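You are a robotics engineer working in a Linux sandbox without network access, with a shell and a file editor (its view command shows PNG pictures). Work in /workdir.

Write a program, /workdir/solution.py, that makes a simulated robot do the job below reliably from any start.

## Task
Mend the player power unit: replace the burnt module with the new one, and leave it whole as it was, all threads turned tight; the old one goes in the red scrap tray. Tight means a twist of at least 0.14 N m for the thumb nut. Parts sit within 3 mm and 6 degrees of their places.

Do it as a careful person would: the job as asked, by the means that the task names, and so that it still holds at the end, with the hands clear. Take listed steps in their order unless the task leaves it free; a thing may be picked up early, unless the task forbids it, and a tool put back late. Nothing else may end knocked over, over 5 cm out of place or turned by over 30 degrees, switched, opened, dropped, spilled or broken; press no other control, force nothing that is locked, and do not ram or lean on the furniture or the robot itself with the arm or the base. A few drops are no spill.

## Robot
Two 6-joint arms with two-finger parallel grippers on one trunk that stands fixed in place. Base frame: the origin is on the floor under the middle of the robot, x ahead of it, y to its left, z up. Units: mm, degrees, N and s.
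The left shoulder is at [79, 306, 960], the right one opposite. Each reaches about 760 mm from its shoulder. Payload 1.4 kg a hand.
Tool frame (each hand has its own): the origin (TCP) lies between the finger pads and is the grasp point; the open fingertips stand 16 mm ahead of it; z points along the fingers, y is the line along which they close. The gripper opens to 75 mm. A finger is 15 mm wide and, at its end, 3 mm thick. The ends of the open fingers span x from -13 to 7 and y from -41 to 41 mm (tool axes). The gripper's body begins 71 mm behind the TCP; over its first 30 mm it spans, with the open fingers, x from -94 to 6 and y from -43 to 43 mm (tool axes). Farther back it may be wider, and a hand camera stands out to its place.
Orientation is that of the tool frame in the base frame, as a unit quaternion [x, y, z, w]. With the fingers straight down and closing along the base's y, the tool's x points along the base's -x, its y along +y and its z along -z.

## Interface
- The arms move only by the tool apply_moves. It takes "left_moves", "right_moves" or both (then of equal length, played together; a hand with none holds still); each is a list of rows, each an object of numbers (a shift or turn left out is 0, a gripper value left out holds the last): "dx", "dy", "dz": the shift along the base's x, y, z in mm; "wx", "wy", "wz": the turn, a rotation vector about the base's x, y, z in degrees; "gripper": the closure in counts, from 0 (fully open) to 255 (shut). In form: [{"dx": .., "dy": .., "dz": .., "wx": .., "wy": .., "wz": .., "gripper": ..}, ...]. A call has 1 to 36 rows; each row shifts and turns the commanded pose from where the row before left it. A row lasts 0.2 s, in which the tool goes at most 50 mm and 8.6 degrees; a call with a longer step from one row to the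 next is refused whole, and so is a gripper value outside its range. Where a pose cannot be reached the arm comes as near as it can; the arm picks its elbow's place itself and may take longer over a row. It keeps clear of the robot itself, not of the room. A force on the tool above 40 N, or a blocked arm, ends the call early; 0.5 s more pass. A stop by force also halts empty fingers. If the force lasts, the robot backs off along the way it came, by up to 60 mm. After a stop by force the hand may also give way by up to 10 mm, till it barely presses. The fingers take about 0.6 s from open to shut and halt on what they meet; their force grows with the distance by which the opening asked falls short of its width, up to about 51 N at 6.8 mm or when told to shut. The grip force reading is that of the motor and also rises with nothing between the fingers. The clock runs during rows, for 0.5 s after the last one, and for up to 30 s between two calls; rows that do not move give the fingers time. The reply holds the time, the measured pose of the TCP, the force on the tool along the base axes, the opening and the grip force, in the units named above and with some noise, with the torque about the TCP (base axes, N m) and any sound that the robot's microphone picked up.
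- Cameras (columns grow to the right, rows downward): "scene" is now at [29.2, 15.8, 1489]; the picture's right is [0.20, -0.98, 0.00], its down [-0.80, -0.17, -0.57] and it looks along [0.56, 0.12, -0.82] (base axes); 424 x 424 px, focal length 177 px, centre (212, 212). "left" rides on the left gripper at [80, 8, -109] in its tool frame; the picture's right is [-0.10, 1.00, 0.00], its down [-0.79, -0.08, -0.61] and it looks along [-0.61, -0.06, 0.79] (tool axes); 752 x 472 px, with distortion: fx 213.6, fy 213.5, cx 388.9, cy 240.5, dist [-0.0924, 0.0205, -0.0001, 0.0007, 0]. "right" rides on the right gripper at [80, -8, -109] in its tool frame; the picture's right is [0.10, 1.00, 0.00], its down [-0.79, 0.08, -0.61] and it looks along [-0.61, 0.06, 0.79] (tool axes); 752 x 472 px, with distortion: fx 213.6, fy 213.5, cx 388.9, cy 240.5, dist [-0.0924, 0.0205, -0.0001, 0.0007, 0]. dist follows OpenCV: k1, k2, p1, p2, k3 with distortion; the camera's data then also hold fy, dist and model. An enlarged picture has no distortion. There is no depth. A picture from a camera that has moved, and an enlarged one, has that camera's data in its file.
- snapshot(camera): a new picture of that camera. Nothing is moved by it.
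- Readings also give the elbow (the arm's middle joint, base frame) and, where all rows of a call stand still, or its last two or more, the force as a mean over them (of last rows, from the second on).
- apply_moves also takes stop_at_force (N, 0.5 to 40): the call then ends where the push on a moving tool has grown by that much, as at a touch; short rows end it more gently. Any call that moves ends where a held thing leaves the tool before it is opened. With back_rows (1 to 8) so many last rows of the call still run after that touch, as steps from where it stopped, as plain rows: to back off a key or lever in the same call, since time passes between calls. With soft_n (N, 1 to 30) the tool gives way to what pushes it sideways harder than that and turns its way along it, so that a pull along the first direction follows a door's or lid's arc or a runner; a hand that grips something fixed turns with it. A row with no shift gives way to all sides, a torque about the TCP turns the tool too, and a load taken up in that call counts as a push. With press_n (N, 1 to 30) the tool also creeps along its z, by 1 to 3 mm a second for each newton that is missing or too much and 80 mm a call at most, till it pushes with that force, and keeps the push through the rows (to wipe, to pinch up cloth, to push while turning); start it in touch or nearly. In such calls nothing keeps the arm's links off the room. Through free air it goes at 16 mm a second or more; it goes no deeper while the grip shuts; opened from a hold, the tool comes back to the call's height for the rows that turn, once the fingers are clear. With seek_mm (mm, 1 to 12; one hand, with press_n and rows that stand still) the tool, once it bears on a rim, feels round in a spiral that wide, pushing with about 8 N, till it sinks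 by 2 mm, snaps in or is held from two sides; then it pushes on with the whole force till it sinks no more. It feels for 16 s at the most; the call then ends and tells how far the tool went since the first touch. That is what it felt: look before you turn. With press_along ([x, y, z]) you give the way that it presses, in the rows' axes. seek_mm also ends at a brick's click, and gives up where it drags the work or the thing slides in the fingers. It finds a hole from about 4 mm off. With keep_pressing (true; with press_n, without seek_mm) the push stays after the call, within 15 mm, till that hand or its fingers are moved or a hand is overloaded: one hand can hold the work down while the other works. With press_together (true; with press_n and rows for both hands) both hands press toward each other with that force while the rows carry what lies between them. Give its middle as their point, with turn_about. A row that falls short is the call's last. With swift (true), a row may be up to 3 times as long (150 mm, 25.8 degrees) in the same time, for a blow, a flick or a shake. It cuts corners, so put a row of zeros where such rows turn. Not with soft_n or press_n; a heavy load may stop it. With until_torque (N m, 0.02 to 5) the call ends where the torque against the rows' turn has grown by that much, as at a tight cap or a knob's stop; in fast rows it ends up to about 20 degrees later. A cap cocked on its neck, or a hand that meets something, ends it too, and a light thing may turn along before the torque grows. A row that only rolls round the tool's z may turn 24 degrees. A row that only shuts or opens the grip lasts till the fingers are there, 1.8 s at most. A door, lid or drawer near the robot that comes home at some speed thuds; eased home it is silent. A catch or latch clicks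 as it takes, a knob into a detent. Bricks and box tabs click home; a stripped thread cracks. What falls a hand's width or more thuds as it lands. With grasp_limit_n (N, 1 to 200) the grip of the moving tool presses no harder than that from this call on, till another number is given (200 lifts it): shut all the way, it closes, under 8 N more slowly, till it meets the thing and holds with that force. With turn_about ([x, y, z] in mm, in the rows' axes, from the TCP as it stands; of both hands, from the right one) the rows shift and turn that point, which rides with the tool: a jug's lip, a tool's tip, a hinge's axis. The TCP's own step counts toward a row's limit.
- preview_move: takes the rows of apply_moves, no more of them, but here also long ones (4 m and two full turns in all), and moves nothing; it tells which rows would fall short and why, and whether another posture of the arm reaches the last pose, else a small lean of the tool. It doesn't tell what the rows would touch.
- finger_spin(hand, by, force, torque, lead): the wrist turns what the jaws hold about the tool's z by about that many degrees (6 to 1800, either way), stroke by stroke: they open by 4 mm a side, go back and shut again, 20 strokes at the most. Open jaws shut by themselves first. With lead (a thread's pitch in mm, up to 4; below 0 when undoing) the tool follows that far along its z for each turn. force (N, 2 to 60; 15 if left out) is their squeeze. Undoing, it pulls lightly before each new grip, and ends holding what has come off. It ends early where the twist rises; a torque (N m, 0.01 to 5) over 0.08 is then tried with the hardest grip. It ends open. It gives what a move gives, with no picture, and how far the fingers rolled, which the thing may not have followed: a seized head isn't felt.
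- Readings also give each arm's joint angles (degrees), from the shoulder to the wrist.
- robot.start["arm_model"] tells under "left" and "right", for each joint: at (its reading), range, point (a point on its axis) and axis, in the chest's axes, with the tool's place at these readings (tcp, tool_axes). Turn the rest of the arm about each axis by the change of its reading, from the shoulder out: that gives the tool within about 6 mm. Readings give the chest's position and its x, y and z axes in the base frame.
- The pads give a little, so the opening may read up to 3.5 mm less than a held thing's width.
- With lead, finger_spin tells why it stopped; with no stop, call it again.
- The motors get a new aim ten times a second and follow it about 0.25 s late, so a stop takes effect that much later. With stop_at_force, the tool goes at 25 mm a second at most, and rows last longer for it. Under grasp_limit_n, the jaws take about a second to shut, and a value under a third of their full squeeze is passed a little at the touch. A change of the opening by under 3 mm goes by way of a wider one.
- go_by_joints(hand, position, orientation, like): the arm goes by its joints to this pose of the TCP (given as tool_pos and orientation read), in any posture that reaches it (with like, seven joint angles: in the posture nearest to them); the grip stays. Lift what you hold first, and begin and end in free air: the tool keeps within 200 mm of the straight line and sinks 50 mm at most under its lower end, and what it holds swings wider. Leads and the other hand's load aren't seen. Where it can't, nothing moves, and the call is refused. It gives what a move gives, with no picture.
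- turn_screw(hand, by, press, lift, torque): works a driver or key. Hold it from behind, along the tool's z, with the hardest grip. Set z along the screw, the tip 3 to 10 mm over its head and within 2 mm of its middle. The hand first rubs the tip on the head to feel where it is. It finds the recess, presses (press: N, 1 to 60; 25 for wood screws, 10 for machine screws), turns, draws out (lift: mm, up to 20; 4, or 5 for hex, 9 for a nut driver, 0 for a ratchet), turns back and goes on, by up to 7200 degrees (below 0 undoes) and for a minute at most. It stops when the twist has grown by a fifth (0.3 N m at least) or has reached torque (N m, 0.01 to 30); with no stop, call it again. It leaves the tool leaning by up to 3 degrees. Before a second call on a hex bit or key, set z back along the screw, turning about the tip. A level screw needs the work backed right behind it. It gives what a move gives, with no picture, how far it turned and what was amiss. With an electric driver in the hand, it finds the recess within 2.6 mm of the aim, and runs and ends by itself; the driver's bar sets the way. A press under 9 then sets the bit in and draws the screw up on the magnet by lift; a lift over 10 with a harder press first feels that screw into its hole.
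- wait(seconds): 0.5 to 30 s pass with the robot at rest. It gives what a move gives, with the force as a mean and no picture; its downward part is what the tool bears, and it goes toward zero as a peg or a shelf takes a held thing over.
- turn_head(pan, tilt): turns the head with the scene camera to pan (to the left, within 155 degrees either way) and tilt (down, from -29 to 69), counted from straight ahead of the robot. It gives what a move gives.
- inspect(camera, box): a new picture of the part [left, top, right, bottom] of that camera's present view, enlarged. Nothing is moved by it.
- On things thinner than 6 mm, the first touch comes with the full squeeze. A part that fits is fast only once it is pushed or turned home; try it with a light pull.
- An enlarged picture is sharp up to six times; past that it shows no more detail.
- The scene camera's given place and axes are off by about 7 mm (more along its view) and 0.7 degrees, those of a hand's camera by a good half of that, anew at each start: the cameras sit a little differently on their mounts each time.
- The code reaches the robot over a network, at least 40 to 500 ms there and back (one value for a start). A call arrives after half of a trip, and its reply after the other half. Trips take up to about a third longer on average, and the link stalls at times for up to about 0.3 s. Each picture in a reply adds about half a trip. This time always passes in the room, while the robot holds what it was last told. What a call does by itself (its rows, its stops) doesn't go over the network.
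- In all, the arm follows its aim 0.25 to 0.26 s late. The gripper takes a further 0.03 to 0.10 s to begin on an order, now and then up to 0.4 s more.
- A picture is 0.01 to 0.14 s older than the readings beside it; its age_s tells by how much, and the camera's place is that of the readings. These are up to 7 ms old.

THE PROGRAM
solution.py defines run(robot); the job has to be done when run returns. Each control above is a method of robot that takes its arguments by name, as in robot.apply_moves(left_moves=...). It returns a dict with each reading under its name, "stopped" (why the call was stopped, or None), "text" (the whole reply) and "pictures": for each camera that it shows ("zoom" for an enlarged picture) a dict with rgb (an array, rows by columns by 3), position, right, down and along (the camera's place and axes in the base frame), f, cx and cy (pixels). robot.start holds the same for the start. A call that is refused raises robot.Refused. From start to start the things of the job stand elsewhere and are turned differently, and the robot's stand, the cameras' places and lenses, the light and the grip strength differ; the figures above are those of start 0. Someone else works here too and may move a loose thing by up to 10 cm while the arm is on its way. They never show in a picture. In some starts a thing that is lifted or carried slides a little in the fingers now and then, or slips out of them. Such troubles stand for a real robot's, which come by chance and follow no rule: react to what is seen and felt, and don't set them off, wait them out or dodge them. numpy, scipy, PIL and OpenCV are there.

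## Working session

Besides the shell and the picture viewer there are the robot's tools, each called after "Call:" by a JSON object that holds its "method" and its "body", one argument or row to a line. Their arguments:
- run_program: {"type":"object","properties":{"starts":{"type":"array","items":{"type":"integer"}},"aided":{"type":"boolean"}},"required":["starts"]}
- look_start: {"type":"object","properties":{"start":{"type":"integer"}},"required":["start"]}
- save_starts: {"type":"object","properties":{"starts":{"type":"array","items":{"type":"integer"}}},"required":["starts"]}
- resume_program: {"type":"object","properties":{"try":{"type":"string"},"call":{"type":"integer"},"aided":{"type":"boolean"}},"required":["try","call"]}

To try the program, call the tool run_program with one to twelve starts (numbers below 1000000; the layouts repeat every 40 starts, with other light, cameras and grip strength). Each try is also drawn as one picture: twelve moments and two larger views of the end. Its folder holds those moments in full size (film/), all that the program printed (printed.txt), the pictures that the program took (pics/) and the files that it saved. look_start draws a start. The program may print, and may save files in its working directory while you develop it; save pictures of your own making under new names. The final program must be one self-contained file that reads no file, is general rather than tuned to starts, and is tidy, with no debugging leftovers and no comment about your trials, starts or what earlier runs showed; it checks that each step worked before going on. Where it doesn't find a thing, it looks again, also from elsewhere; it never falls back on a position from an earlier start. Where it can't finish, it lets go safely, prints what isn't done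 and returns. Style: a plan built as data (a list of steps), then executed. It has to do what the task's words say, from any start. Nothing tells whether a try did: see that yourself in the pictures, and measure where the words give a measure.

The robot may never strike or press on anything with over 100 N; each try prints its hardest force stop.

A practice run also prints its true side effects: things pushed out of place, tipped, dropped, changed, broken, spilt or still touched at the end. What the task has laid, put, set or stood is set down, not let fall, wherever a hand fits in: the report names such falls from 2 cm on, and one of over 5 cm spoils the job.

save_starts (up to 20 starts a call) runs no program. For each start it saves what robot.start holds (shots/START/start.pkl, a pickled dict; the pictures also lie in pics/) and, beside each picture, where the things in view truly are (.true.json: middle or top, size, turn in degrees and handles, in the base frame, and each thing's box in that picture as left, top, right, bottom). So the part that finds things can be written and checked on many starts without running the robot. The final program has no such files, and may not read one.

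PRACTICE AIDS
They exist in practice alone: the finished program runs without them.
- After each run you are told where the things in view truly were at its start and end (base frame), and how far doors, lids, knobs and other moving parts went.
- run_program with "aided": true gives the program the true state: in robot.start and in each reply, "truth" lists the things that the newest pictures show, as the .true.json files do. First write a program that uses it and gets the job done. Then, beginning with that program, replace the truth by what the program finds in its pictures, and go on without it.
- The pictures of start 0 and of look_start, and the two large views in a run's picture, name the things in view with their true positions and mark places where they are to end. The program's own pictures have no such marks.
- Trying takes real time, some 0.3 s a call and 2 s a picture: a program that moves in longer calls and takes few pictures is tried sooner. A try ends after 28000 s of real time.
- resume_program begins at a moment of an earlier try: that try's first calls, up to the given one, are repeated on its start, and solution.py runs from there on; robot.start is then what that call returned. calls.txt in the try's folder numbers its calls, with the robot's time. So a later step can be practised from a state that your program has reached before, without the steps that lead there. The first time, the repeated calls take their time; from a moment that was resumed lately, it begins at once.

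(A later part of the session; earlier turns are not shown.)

View /workdir/v.png

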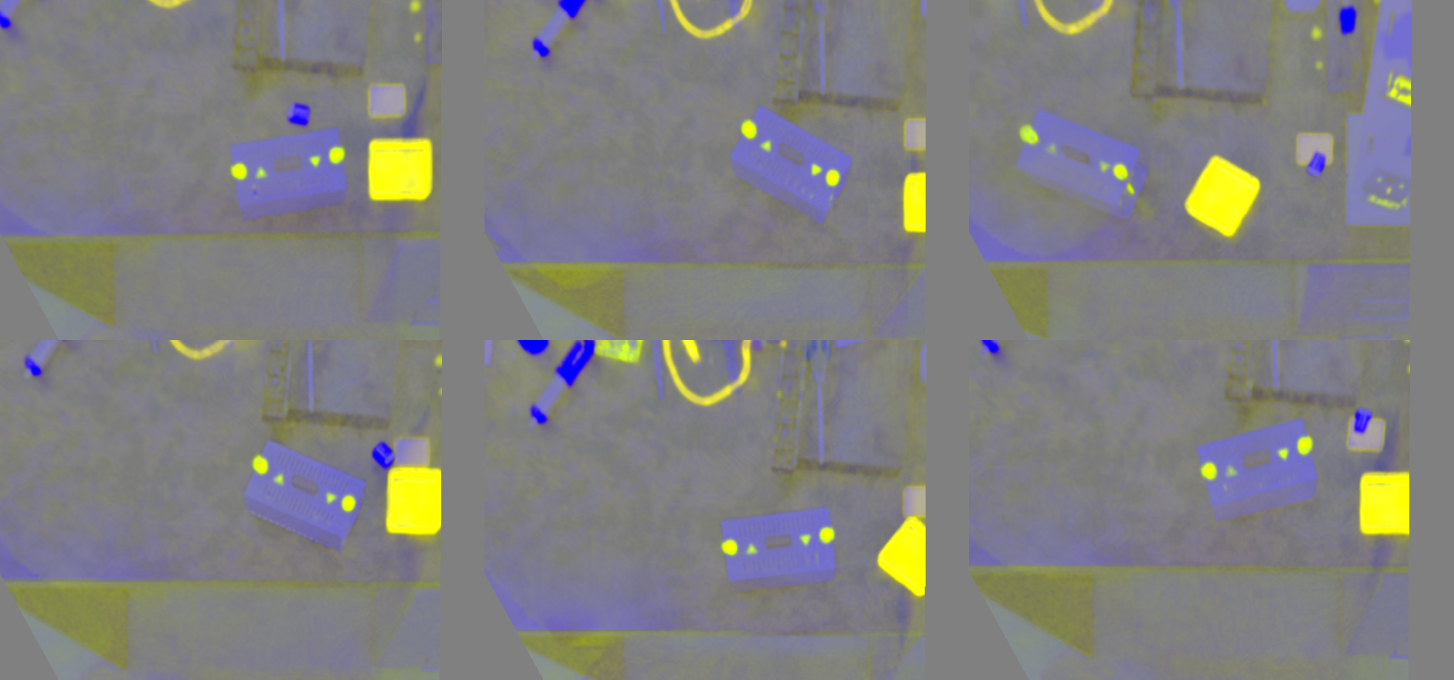

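```bash
cd /workdir; ls; wc -l src/* dev/*.py; cat src/10_geometry.py src/20_vision.py
```

```text
dev
mont.py
pics
runs
shots
solution.py
src
start0
tab.py
v.png
  147 src/10_geometry.py
  214 src/20_vision.py
  159 src/30_things.py
   80 src/35_search.py
   90 src/40_world.py
  136 src/50_arm.py
   42 dev/bundle.py
   50 dev/core.py
   45 dev/dl.py
   74 dev/dl2.py
   68 dev/ef.py
   29 dev/ex.py
   40 dev/kin.py
   12 dev/lay.py
   27 dev/ms.py
   29 dev/shapes.py
   12 dev/t1.py
   22 dev/t10.py
   13 dev/t11.py
   21 dev/t12.py
   33 dev/t13.py
   11 dev/t14.py
   10 dev/t15.py
    9 dev/t16.py
    9 dev/t17.py
   12 dev/t18.py
    8 dev/t19.py
    7 dev/t2.py
   25 dev/t20.py
   13 dev/t21.py
   15 dev/t22.py
   13 dev/t3.py
   17 dev/t4.py
    6 dev/t5.py
   12 dev/t6.py
    8 dev/t7.py
    9 dev/t8.py
    6 dev/t9.py
 1533 total
from collections import namedtuple
from itertools import product

import cv2
import numpy as np
from scipy import ndimage
from scipy.spatial import ConvexHull
from scipy.spatial.transform import Rotation


class Setback(Exception):
    """A step did not work; the message says what was seen or felt."""


# ---------------------------------------------------------------- geometry

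def rot(x=0.0, y=0.0, z=0.0):
    """Rotation matrix of a rotation vector in degrees."""
    return cv2.Rodrigues(np.radians([x, y, z]))[0]


def rotvec(R):
    return np.degrees(Rotation.from_matrix(R[:3, :3]).as_rotvec())


def pose(p=(0, 0, 0), R=None):
    T = np.eye(4)
    T[:3, 3] = p
    if R is not None:
        T[:3, :3] = R
    return T


def flat(x, y, z, yaw=0.0):
    return pose((x, y, z), rot(z=yaw))


def inv(T):
    return pose(-T[:3, :3].T @ T[:3, 3], T[:3, :3].T)


def apply(T, points):
    return np.asarray(points, float) @ T[:3, :3].T + T[:3, 3]


def twist(T):
    """Shift and rotation vector of a small motion."""
    return np.r_[T[:3, 3], rotvec(T)]


def untwist(v):
    return pose(v[:3], rot(*v[3:]))


def shifted(T, dx=0.0, dy=0.0, dz=0.0):
    return pose((dx, dy, dz)) @ T


def blend(A, B, share):
    turn = rot(*(share * rotvec(B[:3, :3] @ A[:3, :3].T)))
    return pose(A[:3, 3] + share * (B[:3, 3] - A[:3, 3]), turn @ A[:3, :3])


def yaw_of(T):
    return np.degrees(np.arctan2(T[1, 0], T[0, 0]))


def tilt_of(T):
    return np.degrees(np.arccos(np.clip(T[2, 2], -1, 1)))


def wrap(angle):
    return (angle + 180) % 360 - 180


def norm(v):
    return float(np.linalg.norm(v))


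def downward(x, y, z, yaw=0.0, lean=0.0):
    """Tool pose with the fingers down, the camera behind and the tips leaning ahead by lean."""
    return pose((x, y, z), rot(z=yaw) @ rot(y=180 - lean))


JOINT_STIFFNESS = np.array([80.0, 80.0, 80.0, 10.0, 10.0, 10.0])       # N m per radian


class Linkage:
    """Closed-form kinematics of one arm.

    Joints: heading, shoulder, elbow, wrist pitch, wrist yaw, roll.
    """

    def __init__(self, model, chest):
        points = np.array(model["point"]) + chest
        at, limits = np.array(model["at"]), np.array(model["range"])
        used = [0, 1, 3, 4, 5, 6]
        side = np.sign(model["axis"][0][2])
        sign, zero = np.array([side, 1, 1, 1, side, side]), np.array([0, 0, 0, 0, 90, 0])
        self.low, self.high = np.sort((limits[used].T - zero) * sign, axis=0)
        q = (at[used] - zero) * sign
        self.base = np.r_[points[0, :2], points[1, 2]]
        shoulder, elbow, wrist, knuckle = (points[[1, 3, 4, 5]] - self.base) @ rot(z=q[0])
        self.offset = shoulder[0]
        self.upper, self.fore = norm(elbow - shoulder), norm(wrist - elbow)
        self.bend = np.degrees(np.arctan2(*(wrist - elbow)[::2])) - q[1] - q[2]
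        self.wrist = (knuckle - wrist) @ rot(y=q[1:4].sum())[:, 2]
        self.hand = np.zeros(3)
        self.hand = apply(inv(self.forward(q)), np.array(model["tcp"]) + chest)

    def joints_at(self, q):
        """Places of the elbow, the wrist and the knuckle (the wrist's yaw joint)."""
        a = np.radians([q[1], q[1] + q[2] + self.bend, q[1] + q[2] + q[3]])
        lengths = np.array([self.upper, self.fore, self.wrist])
        r, z = self.offset + np.cumsum(lengths * np.sin(a)), np.cumsum(lengths * np.cos(a))
        heading = np.radians(q[0])
        return self.base + np.c_[r * np.cos(heading), r * np.sin(heading), z]

    def forward(self, q):
        R = rot(z=q[0]) @ rot(y=q[1] + q[2] + q[3]) @ rot(x=q[4]) @ rot(z=q[5])
        return pose(self.joints_at(q)[2] + R @ self.hand, R)

    def inverse(self, T):
        """Joints for a tool pose; beyond reach the elbow comes out below its limit."""
        knuckle = T[:3, 3] - T[:3, :3] @ self.hand - self.base
        heading = np.degrees(np.arctan2(knuckle[1], knuckle[0]))
        M = rot(z=-heading) @ T[:3, :3]
        pitch = np.arctan2(M[0, 2], M[2, 2]) % (2 * np.pi)
        yaw, roll = np.degrees([-np.arcsin(np.clip(M[1, 2], -1, 1)), np.arctan2(M[1, 0], M[1, 1])])
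        r = np.hypot(*knuckle[:2]) - self.offset - self.wrist * np.sin(pitch)
        z = knuckle[2] - self.wrist * np.cos(pitch)
        cosine = (r * r + z * z - self.upper ** 2 - self.fore ** 2) / (2 * self.upper * self.fore)
        fold = np.arccos(np.clip(cosine, -1, 1)) - max(cosine - 1, 0) * 3
        shoulder = np.degrees(np.arctan2(r, z) - np.arctan2(self.fore * np.sin(fold),
                                                             self.upper + self.fore * np.cos(fold)))
        elbow = np.degrees(fold) - self.bend
        return np.array([heading, shoulder, elbow, np.degrees(pitch) - shoulder - elbow, yaw, roll])

    def give(self, q, force):
        """Degrees by which the soft joints must be aimed ahead for the tool to push with this force."""
        place = self.forward(q)[:3, 3]
        levers = np.array([self.forward(q + 0.01 * e)[:3, 3] - place for e in np.eye(6)]) / np.radians(10)
        return np.degrees(levers @ force / JOINT_STIFFNESS)

    def margin(self, q):
        """Degrees that are left to the nearest joint limit or to the stretched elbow."""
        return min((q - self.low).min(), (self.high - q).min(), (q[2] + self.bend - 22) / 2)


# ---------------------------------------------------------------- edge models and their fit to a picture

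UP = np.array([0.0, 0.0, 1.0])
LIGHT = np.ones(3) / 3                  # colour steps across an edge, from outside to inside
ORANGE = np.array([0.7, 0.0, -0.7])
GREEN = np.array([-0.35, 0.7, -0.35])
RED = np.array([0.7, -0.35, -0.35])
BLUE = np.array([-0.5, 0.0, 0.7])
CREAM = np.array([0.0, 0.3, 0.7])
ANY = np.zeros(3)


def rectangle(x0, x1, y0, y1):
    return np.array([(x0, y0), (x1, y0), (x1, y1), (x0, y1)], float)


def octagon(x, y, cut):
    half = np.array([(x - cut, -y), (x, cut - y), (x, y - cut), (x - cut, y)], float)
    return np.r_[half, -half]


def stadium(x, radius):
    a = np.radians(np.linspace(-90, 90, 7))
    half = np.c_[x + radius * np.cos(a), radius * np.sin(a)]
    return np.r_[half, -half]


def circle(x, y, radius, corners=20):
    a = np.arange(corners) * 2 * np.pi / corners
    return np.c_[x + radius * np.cos(a), y + radius * np.sin(a)]


class Solid:
    """A convex body, as the planes that bound it."""

    def __init__(self, corners):
        self.planes = np.unique(ConvexHull(corners).equations.round(4), axis=0)

    @classmethod
    def prism(cls, outline, z0, z1):
        return cls([(x, y, z) for x, y in outline for z in (z0, z1)])

    def crossing(self, eye, points, grow):
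        """Where the rays from eye (0) through the points (1) enter the body; inf for a miss."""
        height = self.planes[:, :3] @ eye + self.planes[:, 3] - grow
        slope = (points - eye) @ self.planes[:, :3].T + 1e-9
        at = -height / slope
        enter = np.where(slope < 0, at, -np.inf).max(1)
        leave = np.where(slope > 0, at, np.inf).min(1)
        return np.where((enter < leave) & (leave > 0), enter, np.inf)

    def distance(self, points):
        return (points @ self.planes[:, :3].T + self.planes[:, 3]).max(-1)


class Shape:
    """Points along the edges of a thing, and the solids that can hide them."""

    def __init__(self, step=2.0):
        self.step, self.solids = step, []
        self.edges = np.zeros((0, 6, 3))        # point, tangent, inward, two face normals, colour step

    def edge(self, a, b, inward, colour, faces=(UP, UP), step=None):
        """With two like faces it is a painted line, else it counts where it is the outline."""
        a, b = np.array(a, float), np.array(b, float)
        count = max(1, int(norm(b - a) / (step or self.step)))
        rows = [(a + (b - a) * (i + 0.5) / count, (b - a) / norm(b - a), inward, *faces, colour)
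                for i in range(count)]
        self.edges = np.concatenate([self.edges, np.array(rows, float)])
        return self

    def patch(self, outline, z, colour, step=None):
        """A level area; outlines run counter-clockwise."""
        for a, b in zip(outline, np.roll(outline, -1, 0)):
            self.edge((*a, z), (*b, z), np.cross(UP, (*(b - a), 0)), colour, step=step)
        return self

    def prism(self, outline, z0, z1, colour=None, bevel=0.0):
        """An upright body; without a colour it only hides what lies behind it."""
        sides = (np.roll(outline, -1, 0) - outline)[:, ::-1] * (1, -1)
        sides /= np.linalg.norm(sides, axis=1)[:, None]
        before = np.roll(sides, 1, 0)
        mitre = (sides + before) / (1 + (sides * before).sum(1))[:, None]
        levels = [(z0, bevel), (z0 + bevel, 0), (z1 - bevel, 0), (z1, bevel)] if bevel else [(z0, 0), (z1, 0)]
        rings = [np.c_[outline - inset * mitre, np.full(len(outline), z)] for z, inset in levels]
        self.solids.append(Solid(np.concatenate(rings)))
        if colour is None:
            return self
        for i, (side, other) in enumerate(zip(np.c_[sides, 0 * sides[:, 0]], np.c_[before, 0 * sides[:, 0]])):
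            faces = [-UP, side - UP, side, side + UP, UP] if bevel else [-UP, side, UP]
            for ring, below, above in zip(rings, faces, faces[1:]):
                self.edge(ring[i], ring[(i + 1) % len(ring)], -below - above, colour, (below, above))
            self.edge((*outline[i], z0 + bevel), (*outline[i], z1 - bevel), -side - other, colour, (side, other))
        return self

    def visible(self, T, blockers=()):
        """The edge points that show; T and the blockers' poses are in the camera's frame."""
        eye = inv(T)[:3, 3]
        facing = np.einsum("nij,nj->ni", self.edges[:, 3:5], eye - self.edges[:, 0]) > 0
        painted = (self.edges[:, 3] == self.edges[:, 4]).all(1)
        shown = np.where(painted, facing[:, 0], facing[:, 0] != facing[:, 1])
        edges, painted = self.edges[shown], painted[shown]
        shown = np.ones(len(edges), bool)
        for solid in self.solids:
            shown &= solid.crossing(eye, edges[:, 0], -0.2) > np.where(painted, 0.997, 1e6)
        for solid, place in blockers:
            to_solid = inv(place)
            shown &= solid.crossing(to_solid[:3, 3], apply(to_solid @ T, edges[:, 0]), 0.8) > 1
        return edges[shown]


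class View:
    """An enlarged (and so undistorted) picture with the camera's place as it was given."""

    def __init__(self, picture, camera):
        self.camera, self.rgb, self.focal = camera, picture["rgb"], picture["f"]
        self.centre = np.array([picture["cx"], picture["cy"]]) - 0.5
        u, _, vt = np.linalg.svd(np.array([picture["right"], picture["down"], picture["along"]]).T)
        self.given = pose(picture["position"], u @ vt)
        self.smooth = cv2.GaussianBlur(self.rgb.astype(np.float32), (0, 0), 0.8) + 20

    def project(self, points):
        return points[..., :2] / np.maximum(points[..., 2:], 1) * self.focal + self.centre

    def inside(self, pixels, border=0):
        size = np.array(self.rgb.shape[1::-1])
        return ((pixels >= border) & (pixels <= size - 1 - border)).all(-1)

    def sample(self, pixels):
        pixels = pixels.astype(np.float32)
        return cv2.remap(self.smooth, pixels[..., 0], pixels[..., 1], cv2.INTER_LINEAR,
                         borderMode=cv2.BORDER_REPLICATE)

    def edge_candidates(self, pixels, normals, colours, reach):
        """Offsets and strengths of the colour steps that lie across each edge point."""
        offsets = np.arange(-reach - 2, reach + 3.0)
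        lines = pixels[:, None] + normals[:, None] * offsets[:, None]
        aside = 1.5 * normals[:, None, ::-1] * (1, -1)
        profile = self.sample(lines - aside) + self.sample(lines) + self.sample(lines + aside)
        level = (profile[:, 2:] + profile[:, :-2]) / 4 + profile.mean(1, keepdims=True) / 2
        change = (profile[:, 2:] - profile[:, :-2]) / level
        response = np.where(colours.any(1)[:, None], (change * colours[:, None]).sum(-1),
                            np.sqrt((change ** 2).mean(-1)))
        a, b, c = response[:, :-2], response[:, 1:-1], response[:, 2:]
        peak = (b > a) & (b >= c) & (b > 0.04)
        fine = np.where(peak, 0.5 * (a - c) / np.minimum(a - 2 * b + c, -1e-6), 0)
        return offsets[2:-2] + fine, np.where(peak, b / (np.abs(b) + 0.15), 0)


Fit = namedtuple("Fit", "pose score count information")


def fit_shape(view, shape, expected, spread, blockers=(), start=None, reaches=(3, 1.5, 0.8, 0.5), thin=1):
    """Pose of a shape in the camera's frame that lays its edges on the picture's.

    spread is the covariance of the expected pose in the shape's own frame. The score is the
    share of the visible edge points that found an edge.
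    """
    T = expected if start is None else start
    stiffness = np.linalg.inv(spread)
    for reach in reaches:
        edges = shape.visible(T, blockers)[::thin]
        edges = edges[view.inside(view.project(apply(T, edges[:, 0])), 4)]
        if len(edges) < 6:
            return Fit(T, 0.0, 0, np.zeros((6, 6)))
        points = edges[:, 0]
        seen = apply(T, points)
        pixels, scale = view.project(seen), view.focal / np.median(seen[:, 2])
        normals = (view.project(apply(T, points + 0.1 * edges[:, 1])) - pixels)[:, ::-1] * (1, -1)
        inward = view.project(apply(T, points + 0.1 * edges[:, 2])) - pixels
        normals *= (np.sign((normals * inward).sum(1)) / (np.linalg.norm(normals, axis=1) + 1e-9))[:, None]
        offsets, strength = view.edge_candidates(pixels, normals, edges[:, 5], int(max(reach * scale, 2)) + 1)
        trust = min(1.0, 30 / len(points)) / max(0.2 * scale, 0.5, 0.3 * reach * scale) ** 2
        for share in (0.7, 0.7, 0.5, 0.4, 0.4):
            seen = apply(T, points)
            misses = offsets - ((view.project(seen) - pixels) * normals).sum(1)[:, None]
            weights = strength / (1 + (misses / max(share * reach * scale, 0.6)) ** 2) ** 2
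            best = np.arange(len(points)), weights.argmax(1)
            miss, weight = misses[best], weights[best] * trust
            slope = np.c_[normals, -(normals * seen[:, :2]).sum(1) / seen[:, 2]] * view.focal / seen[:, 2:]
            slope = slope @ T[:3, :3]
            jacobian = np.c_[slope, np.radians(np.cross(points, slope))]
            information = (jacobian.T * weight) @ jacobian
            pull = (jacobian.T * weight) @ miss + stiffness @ twist(inv(T) @ expected)
            T = T @ untwist(np.linalg.solve(information + stiffness, pull))
    found = (weight > 0) & (np.abs(miss) < max(1.0, 0.7 * reaches[-1] * scale))
    return Fit(T, found.mean(), len(points), information)


def start_poses(shape, expected, spread, most=120):
    """Poses on a grid across the line of sight that covers the spread, and the grid's step."""
    middle = shape.edges[:, 0].mean(0)
    across = expected[:2, :3] @ np.c_[np.eye(3), np.radians(np.cross(np.eye(3), middle)).T]
    sideways = across @ spread @ across.T
    step = max(4.0, np.sqrt(np.pi * 9 * np.sqrt(np.linalg.det(sideways)) / most))
    grid = np.mgrid[-15:16, -15:16].reshape(2, -1).T * step
    grid = grid[((grid @ np.linalg.inv(sideways)) * grid).sum(1) <= 9]
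    return [expected @ untwist(spread @ across.T @ np.linalg.solve(sideways, shift)) for shift in grid], step


def search_shape(view, shape, expected, spread, blockers=()):
    """The best fit within the spread: a rough pass from many starts, a fine one over the best."""
    starts, step = start_poses(shape, expected, spread)
    if len(starts) > 3:
        thin = max(1, len(shape.visible(expected)) // 70)
        rough = [fit_shape(view, shape, expected, spread, blockers, T, (step, 2), thin) for T in starts]
        starts = [fit.pose for fit in sorted(rough, key=merit)[-4:]]
    return max((fit_shape(view, shape, expected, spread, blockers, T) for T in starts), key=merit)


def merit(fit):
    return fit.score * fit.count / (fit.count + 10)
```

```bash
cd /workdir; cat src/30_things.py src/35_search.py
```

```text
# ---------------------------------------------------------------- the things of the job
# Each thing's frame lies under its middle, x along its length; the cover's is that of the unit.

BENCH_HEIGHT = 750.0
STUDS = (-78.0, 78.0)
SOCKET = (-20.0, -6.0)


def fingers_shape(opening):
    """The outline of both fingertips as the hand's camera sees it, in the tool's frame."""
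    shape, facing = Shape(1.5), np.array([0.6, 0, -0.8])
    outline = np.array([(-24.1, 0, -8), (-4.9, 0, 15.4), (6.3, 0, 16), (7, 2.5, 16), (6.6, 7.8, -10.8), (7.3, 11.8, -22)])
    for side in (1, -1):
        corners = (outline + (0, opening / 2, 0)) * (1, side, 1)
        for a, b, step in zip(corners, corners[1:], (1.5, 1.5, 0.5, 1.5, 1.5)):
            shape.edge(a, b, (0, side, -1), ANY, (facing, facing), step)
    return shape


def finger_solids(opening):
    tip = [(-5, 0, 16), (7, 0, 16), (-5, 3, 16), (7, 3, 16)]
    knee = [(-27, 0, -11), (7, 0, -11), (-27, 8, -11), (7, 8, -11)]
    root = [(-85, 0, -71), (7, 0, -71), (-85, 30, -71), (7, 30, -71)]
    return [Solid((np.array(corners) + (0, opening / 2, 0)) * (1, side, 1))
            for side in (1, -1) for corners in (tip + knee, knee + root)]


def hand_points(opening):
    """Points on the gripper and its camera, each with the room that it needs."""
    points = []
    for z, front, thickness, room in ((16, -5, 3, 1.5), (3, -16, 5, 2), (-11, -27, 8, 3), (-30, -45, 15, 5), (-50, -65, 22, 6)):
        points += [(x, side * (opening / 2 + y), z, room) for x in (front, (front + 7) / 2, 7)
                   for y in (0, thickness) for side in (1, -1)]
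    points += [(x, y, z, 8) for x in (-94, -69, -44, -19, 6) for y in (-43, 0, 43) for z in (-71, -101)]
    points += [(x, y, z, 5) for x, z in ((97, -96), (110, -114), (63, -122), (30, -135)) for y in (-29, 0, 29)]
    return np.array(points + [(-44, 0, -125, 45)], float)


def cover_shape():
    shape = Shape().patch(rectangle(-88, 88, -49, 49), 36, LIGHT)
    for side in (1, -1):
        for x in range(-60, 61, 8):
            shape.patch(rectangle(x - 1.5, x + 1.5, 30 * side - 11, 30 * side + 11), 36, -LIGHT, step=7)
        shape.patch(side * np.array([(-56, -9.2), (-34, -9.2), (-45, 9.5)]), 36, -LIGHT, step=1.5)
        shape.prism(rectangle(-88, 88, 48.3 * side - 0.7, 48.3 * side + 0.7), 0, 35.9)
    return shape.prism(rectangle(-22, 22, -6, 6), 36, 54).prism(rectangle(-88, 88, -49, 49), 34.5, 35.9)


def nut_shape():
    return Shape(1.5).prism(circle(0, 0, 10.8), 0, 14, ORANGE, 0.4).patch(circle(0, 0, 3.1, 12), 14, ANY)


def clamp_shape():
    shape = Shape(1.5).prism(stadium(26.4, 5.55), 8.5, 12, CREAM).prism(octagon(13.3, 5.55, 0.8), 11, 17.8, CREAM, 0.6)
    for side in (1, -1):
        shape.prism(circle(26.3 * side, 0, 5.65, 12), 0, 8.5, CREAM)
    return shape


def sink_shape():
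    shape = Shape(1.5).prism(rectangle(-18.5, 18.5, -12.6, 12.6), 0, 5.8, ANY)
    for x in np.arange(-4, 5) * 4.41:
        fin = rectangle(x - 0.98, x + 0.98, -12.55, 12.55)
        shape.prism(fin, 5.8, 12.65).patch(fin, 12.7, LIGHT, step=3)
    return shape


def module_shape(colour):
    shape = Shape(1.5).prism(octagon(16, 10, 0.8), 4, 14, colour, 0.6).patch(rectangle(-14.7, -9.7, -9.5, 9.5), 14, LIGHT)
    for x in np.arange(-5.5, 6) * 2.54:
        for side in (1, -1):
            face = np.array([0, side, 0.0])
            for edge in (1, -1):
                shape.edge((x + 0.4 * edge, 7.6 * side, 0), (x + 0.4 * edge, 7.6 * side, 3), (-edge, 0, 0), LIGHT, (face, face), 3)
    return shape


def tray_shape():
    return Shape(3).patch(octagon(50, 45, 5), 19.5, RED).prism(octagon(50, 45, 5), 0, 1)


def leaflet_shape():
    """Its frame lies at the left end of its lower edge."""
    shape, face = Shape(6), np.array([0, -0.8, 0.6])
    shape.edge((0, 0, 2), (250, 0, 2), (0, 1, 1), LIGHT, (face, face))
    shape.edge((0, 0, 2), (0, 193, 265), (1, 0, 0), LIGHT, (face, face))
    shape.solids = [Solid([(x, y + thick, z) for x in (0, 420) for y, z in ((0, 0), (193, 265)) for thick in (-8, 16)]),
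                    Solid([(x, y, z) for x in (30, 390) for y, z in ((0, 0), (193, 0), (193, 265))])]
    return shape


def case_shape():
    board = 10.1
    shape = Shape().patch(rectangle(-67.8, 67.8, -36.7, 36.7), board, ORANGE)
    shape.patch(rectangle(-37.4, -30, -27.4, -19.1), board, -ORANGE, step=1.5)
    shape.patch(rectangle(22.3, 40, -4.1, 19.8), 28.4, GREEN)
    for *sides, top in ((19.4, 43.5, -8.2, 24.4, 28.35), (44.3, 63.2, -33.3, -28.3, 16.7), (-66.3, -55.4, -33.2, -21.2, 20)):
        shape.prism(rectangle(*sides), board, top, -ORANGE)
    for x, y, top, radius in ((10.1, 29.3, 20.9, 4.15), (54.3, 24.2, 25.1, 5.1), (56.4, 10.1, 26, 5.6),
                              (54.3, -4, 22.2, 4.8), (24.15, -24.1, 21, 3.4)):
        shape.prism(circle(x, y, radius, 12), board, top - 0.6, -ORANGE).patch(circle(x, y, 0.74 * radius, 10), top, LIGHT)
    for outline, top in ((rectangle(-66, -59, 3, 18), 21.6), (circle(-63, -8, 4.5, 8), 17.6), (rectangle(-58, 2, 23, 35), 21.6)):
        shape.prism(outline, board, top)
    for side in (1, -1):
        shape.prism(circle(78 * side, 0, 5, 6), 5, 50.5, ORANGE).prism(circle(78 * side, 0, 2.5, 8), 50.5, 61)
        shape.prism(circle(SOCKET[0] + 26 * side, SOCKET[1], 4.7, 8), board, 38)
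        shape.prism(rectangle(-88, 88, 45.4 * side - 0.9, 45.4 * side + 0.9), 3, 11.1)
        shape.edge((-88, 46.3 * side, 11.1), (88, 46.3 * side, 11.1), (0, -side, -1), ANY, ((0, side, 0), UP), 4)
        shape.edge((88 * side, -45, 5), (88 * side, 45, 5), (-side, 0, -1), ANY, ((side, 0, 0), UP), 4)
    return shape


Grip = namedtuple("Grip", "height yaw lean width")       # the fingertips' height on the part, and the hand's turn
Seat = namedtuple("Seat", "place entry lift press")      # entry and lift: heights at which it meets its mate and is free


class Thing:
    """A loose thing: how it looks, how it is held, where it belongs and where it is believed to be."""

    def __init__(self, name, shape, size, mark, turns, grip=None, seat=None):
        self.name, self.shape, self.size, self.mark, self.grip, self.seat = name, shape, np.array(size, float), mark, grip, seat
        self.turns = turns                  # yaws that make no difference to it
        self.corners = np.array(list(product((-0.5, 0.5), (-0.5, 0.5), (0, 1)))) * size
        self.box, self.middle = Solid(self.corners), self.corners.mean(0)
        self.on, self.place = ("unit", seat.place) if seat else (None, None)
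        self.fast = seat is not None        # pushed or turned home
        self.sure = False                   # seen from close by since it last moved on its own

    def outline(self):
        """Points on its box."""
        steps = [np.linspace(-0.5, 0.5, int(length // 25) + 2) for length in self.size[:2]]
        return np.array(list(product(*steps, (0, 1)))) * self.size


Mark = namedtuple("Mark", "colour strength point area")   # a spot by which a thing is told from the bench


def make_things():
    half = (0, 180)
    module_grip, module_seat = Grip(7, 0, 15, 20), Seat(flat(*SOCKET, 13.6), 4, 30, 16)
    things = [Thing(name, nut_shape(), (21.6, 21.6, 14), Mark(ORANGE, 0.45, (0, 0, 8), (150, 1000)), range(0, 360, 30),
                    Grip(3, 0, 0, 21.5), Seat(flat(x, 0, 52), 9, 17, 5)) for name, x in zip(("left nut", "right nut"), STUDS)]
    things += [
        Thing("cover", cover_shape(), (176, 98, 54), Mark(ORANGE, 0.22, (45, 0, 36), (40, 400)), half,
              Grip(40, 90, 15, 44), Seat(flat(0, 0, 16), 10.5, 52, 6)),
        Thing("clamp", clamp_shape(), (64, 11.2, 18), Mark(CREAM, 0.45, (0, 0, 12), (350, 2200)), half,
              Grip(11, 0, 15, 11.1), Seat(flat(*SOCKET, 30), 8, 20, 16)),
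        Thing("heat sink", sink_shape(), (37, 25.2, 13), Mark(LIGHT, 0.3, (0, 0, 10), (300, 2000)), half,
              Grip(4, 0, 15, 25), Seat(flat(*SOCKET, 24.6), 3, 22, 5)),
        Thing("burnt module", module_shape(ANY), (32, 20, 14), Mark(LIGHT, 0.45, (-12, 0, 14), (30, 300)), (0,),
              module_grip, module_seat),
        Thing("new module", module_shape(BLUE), (32, 20, 14), Mark(BLUE, 0.3, (1, 0, 9), (150, 1500)), (0,),
              module_grip, module_seat),
        Thing("tray", tray_shape(), (100, 90, 20), Mark(RED, 0.4, (0, 0, 12), (5000, 14000)), half)]
    things = {thing.name: thing for thing in things}
    things["new module"].on, things["new module"].fast = None, False
    return things


# ---------------------------------------------------------------- finding things on the bench

class BenchMap:
    """A picture laid out on the bench's plane; rows run along x and columns along y."""

    CORNER, PIXEL, SIZE = np.array([200.0, -560.0]), 1.5, (400, 880)

    def __init__(self, view, camera, height):
        self.eye, self.height = camera[:3, 3], height
        seen = apply(inv(camera), self.point(np.moveaxis(np.indices(self.SIZE), 0, -1)))
        pixels = view.project(seen)
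        self.shown = view.inside(pixels, 1) & (seen[..., 2] > 1)
        self.picture = view.sample(pixels)
        coarse = np.where(self.shown[..., None], self.picture, np.median(self.picture[self.shown], 0))[::4, ::4]
        ground = cv2.medianBlur(np.ascontiguousarray(coarse.clip(0, 255).astype(np.uint8)), 41)
        self.contrast = np.log(self.picture / cv2.resize(ground, self.SIZE[::-1])) * self.shown[..., None]

    def point(self, cells):
        xy = self.CORNER + self.PIXEL * np.asarray(cells)
        return np.concatenate([xy, np.full(xy.shape[:-1] + (1,), self.height)], -1)

    def raised(self, point, height):
        """Where the line of sight to a point of the map is that high over the bench."""
        return point + (self.eye - point) * height / (self.eye[2] - self.height)

    def blobs(self, colour, strength, area):
        """The cells of each patch that stands out from the bench in this colour."""
        mask = cv2.morphologyEx(np.uint8(self.contrast @ colour > strength), cv2.MORPH_CLOSE, np.ones((3, 3)))
        count, labels, stats, _ = cv2.connectedComponentsWithStats(mask)
        return [np.argwhere(labels == i) for i in range(1, count)
                if area[0] < stats[i, cv2.CC_STAT_AREA] * self.PIXEL ** 2 < area[1]]

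    def spots(self, mark):
        return [self.point(cells.mean(0)) for cells in self.blobs(mark.colour, mark.strength, mark.area)]

    def front_edge(self, behind, y0, y1):
        """x of the longest straight step in brightness that runs along the bench ahead of the robot."""
        columns = slice(*((np.array([y0, y1]) - self.CORNER[1]) / self.PIXEL).astype(int))
        level = np.log(cv2.GaussianBlur(self.picture.mean(2), (0, 0), 1.5))[:, columns]
        steps = np.abs(level[4:] - level[:-4]) * (self.shown[4:] & self.shown[:-4])[:, columns]
        profile = np.percentile(ndimage.maximum_filter1d(steps, 5, axis=0), 30, axis=1)
        x = self.CORNER[0] + self.PIXEL * (np.arange(len(profile)) + 2)
        profile[x > behind] = 0
        return x[profile >= 0.6 * profile.max()].max()


def resting_turns(thing):
    """The ways in which it can lie: upright first."""
    faces = [np.eye(3)] if thing.size.max() > 80 else [np.eye(3), rot(x=90), rot(x=-90), rot(x=180)]
    step = np.degrees(5 / norm(thing.size[:2] / 2 + np.abs(thing.mark.point[:2]) * (thing.size.max() > 80)))
    span = 360 if len(thing.turns) == 1 or any(thing.mark.point[:2]) and thing.size.max() > 80 else 180
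    yaws = np.linspace(0, span, int(span / step), endpoint=False)
    return [rot(z=yaw) @ face for face in faces for yaw in yaws]


def lowest(thing, T):
    return apply(T, thing.corners)[:, 2].min()


def recognise(view, camera, bench_map, thing, spot, rise=0.0, blockers=()):
    """The best fit of a thing whose mark shows at this spot of the map."""
    back, thin, guesses = inv(camera), max(1, len(thing.shape.edges) // 250), []
    for R in resting_turns(thing):
        mark = R @ thing.mark.point
        guesses.append(pose(bench_map.raised(spot, rise + mark[2] - lowest(thing, pose(R=R))) - mark, R))

    def fit(guess, sigmas, **options):
        turn = np.kron(np.eye(2), guess[:3, :3].T)
        return fit_shape(view, thing.shape, back @ guess, turn @ np.diag(np.square(sigmas)) @ turn.T, **options)

    tilt = 14 if thing.size.max() < 80 else 2
    sigmas = (8, 8, 10, tilt, tilt, 12)
    rough = [(fit(guess, (6, 6, 3, 3, 3, 8), reaches=(4, 2), thin=thin), guess) for guess in guesses]
    fine = [fit(guess, sigmas, blockers=blockers, start=first.pose)
            for first, guess in sorted(rough, key=lambda pair: merit(pair[0]))[-6:]]
    best = max(fine, key=merit).pose
    turned = [fit(camera @ best @ T, sigmas, blockers=blockers) for T in (np.eye(4), flat(0, 0, 0, 180))]
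    return max(turned, key=merit)
```

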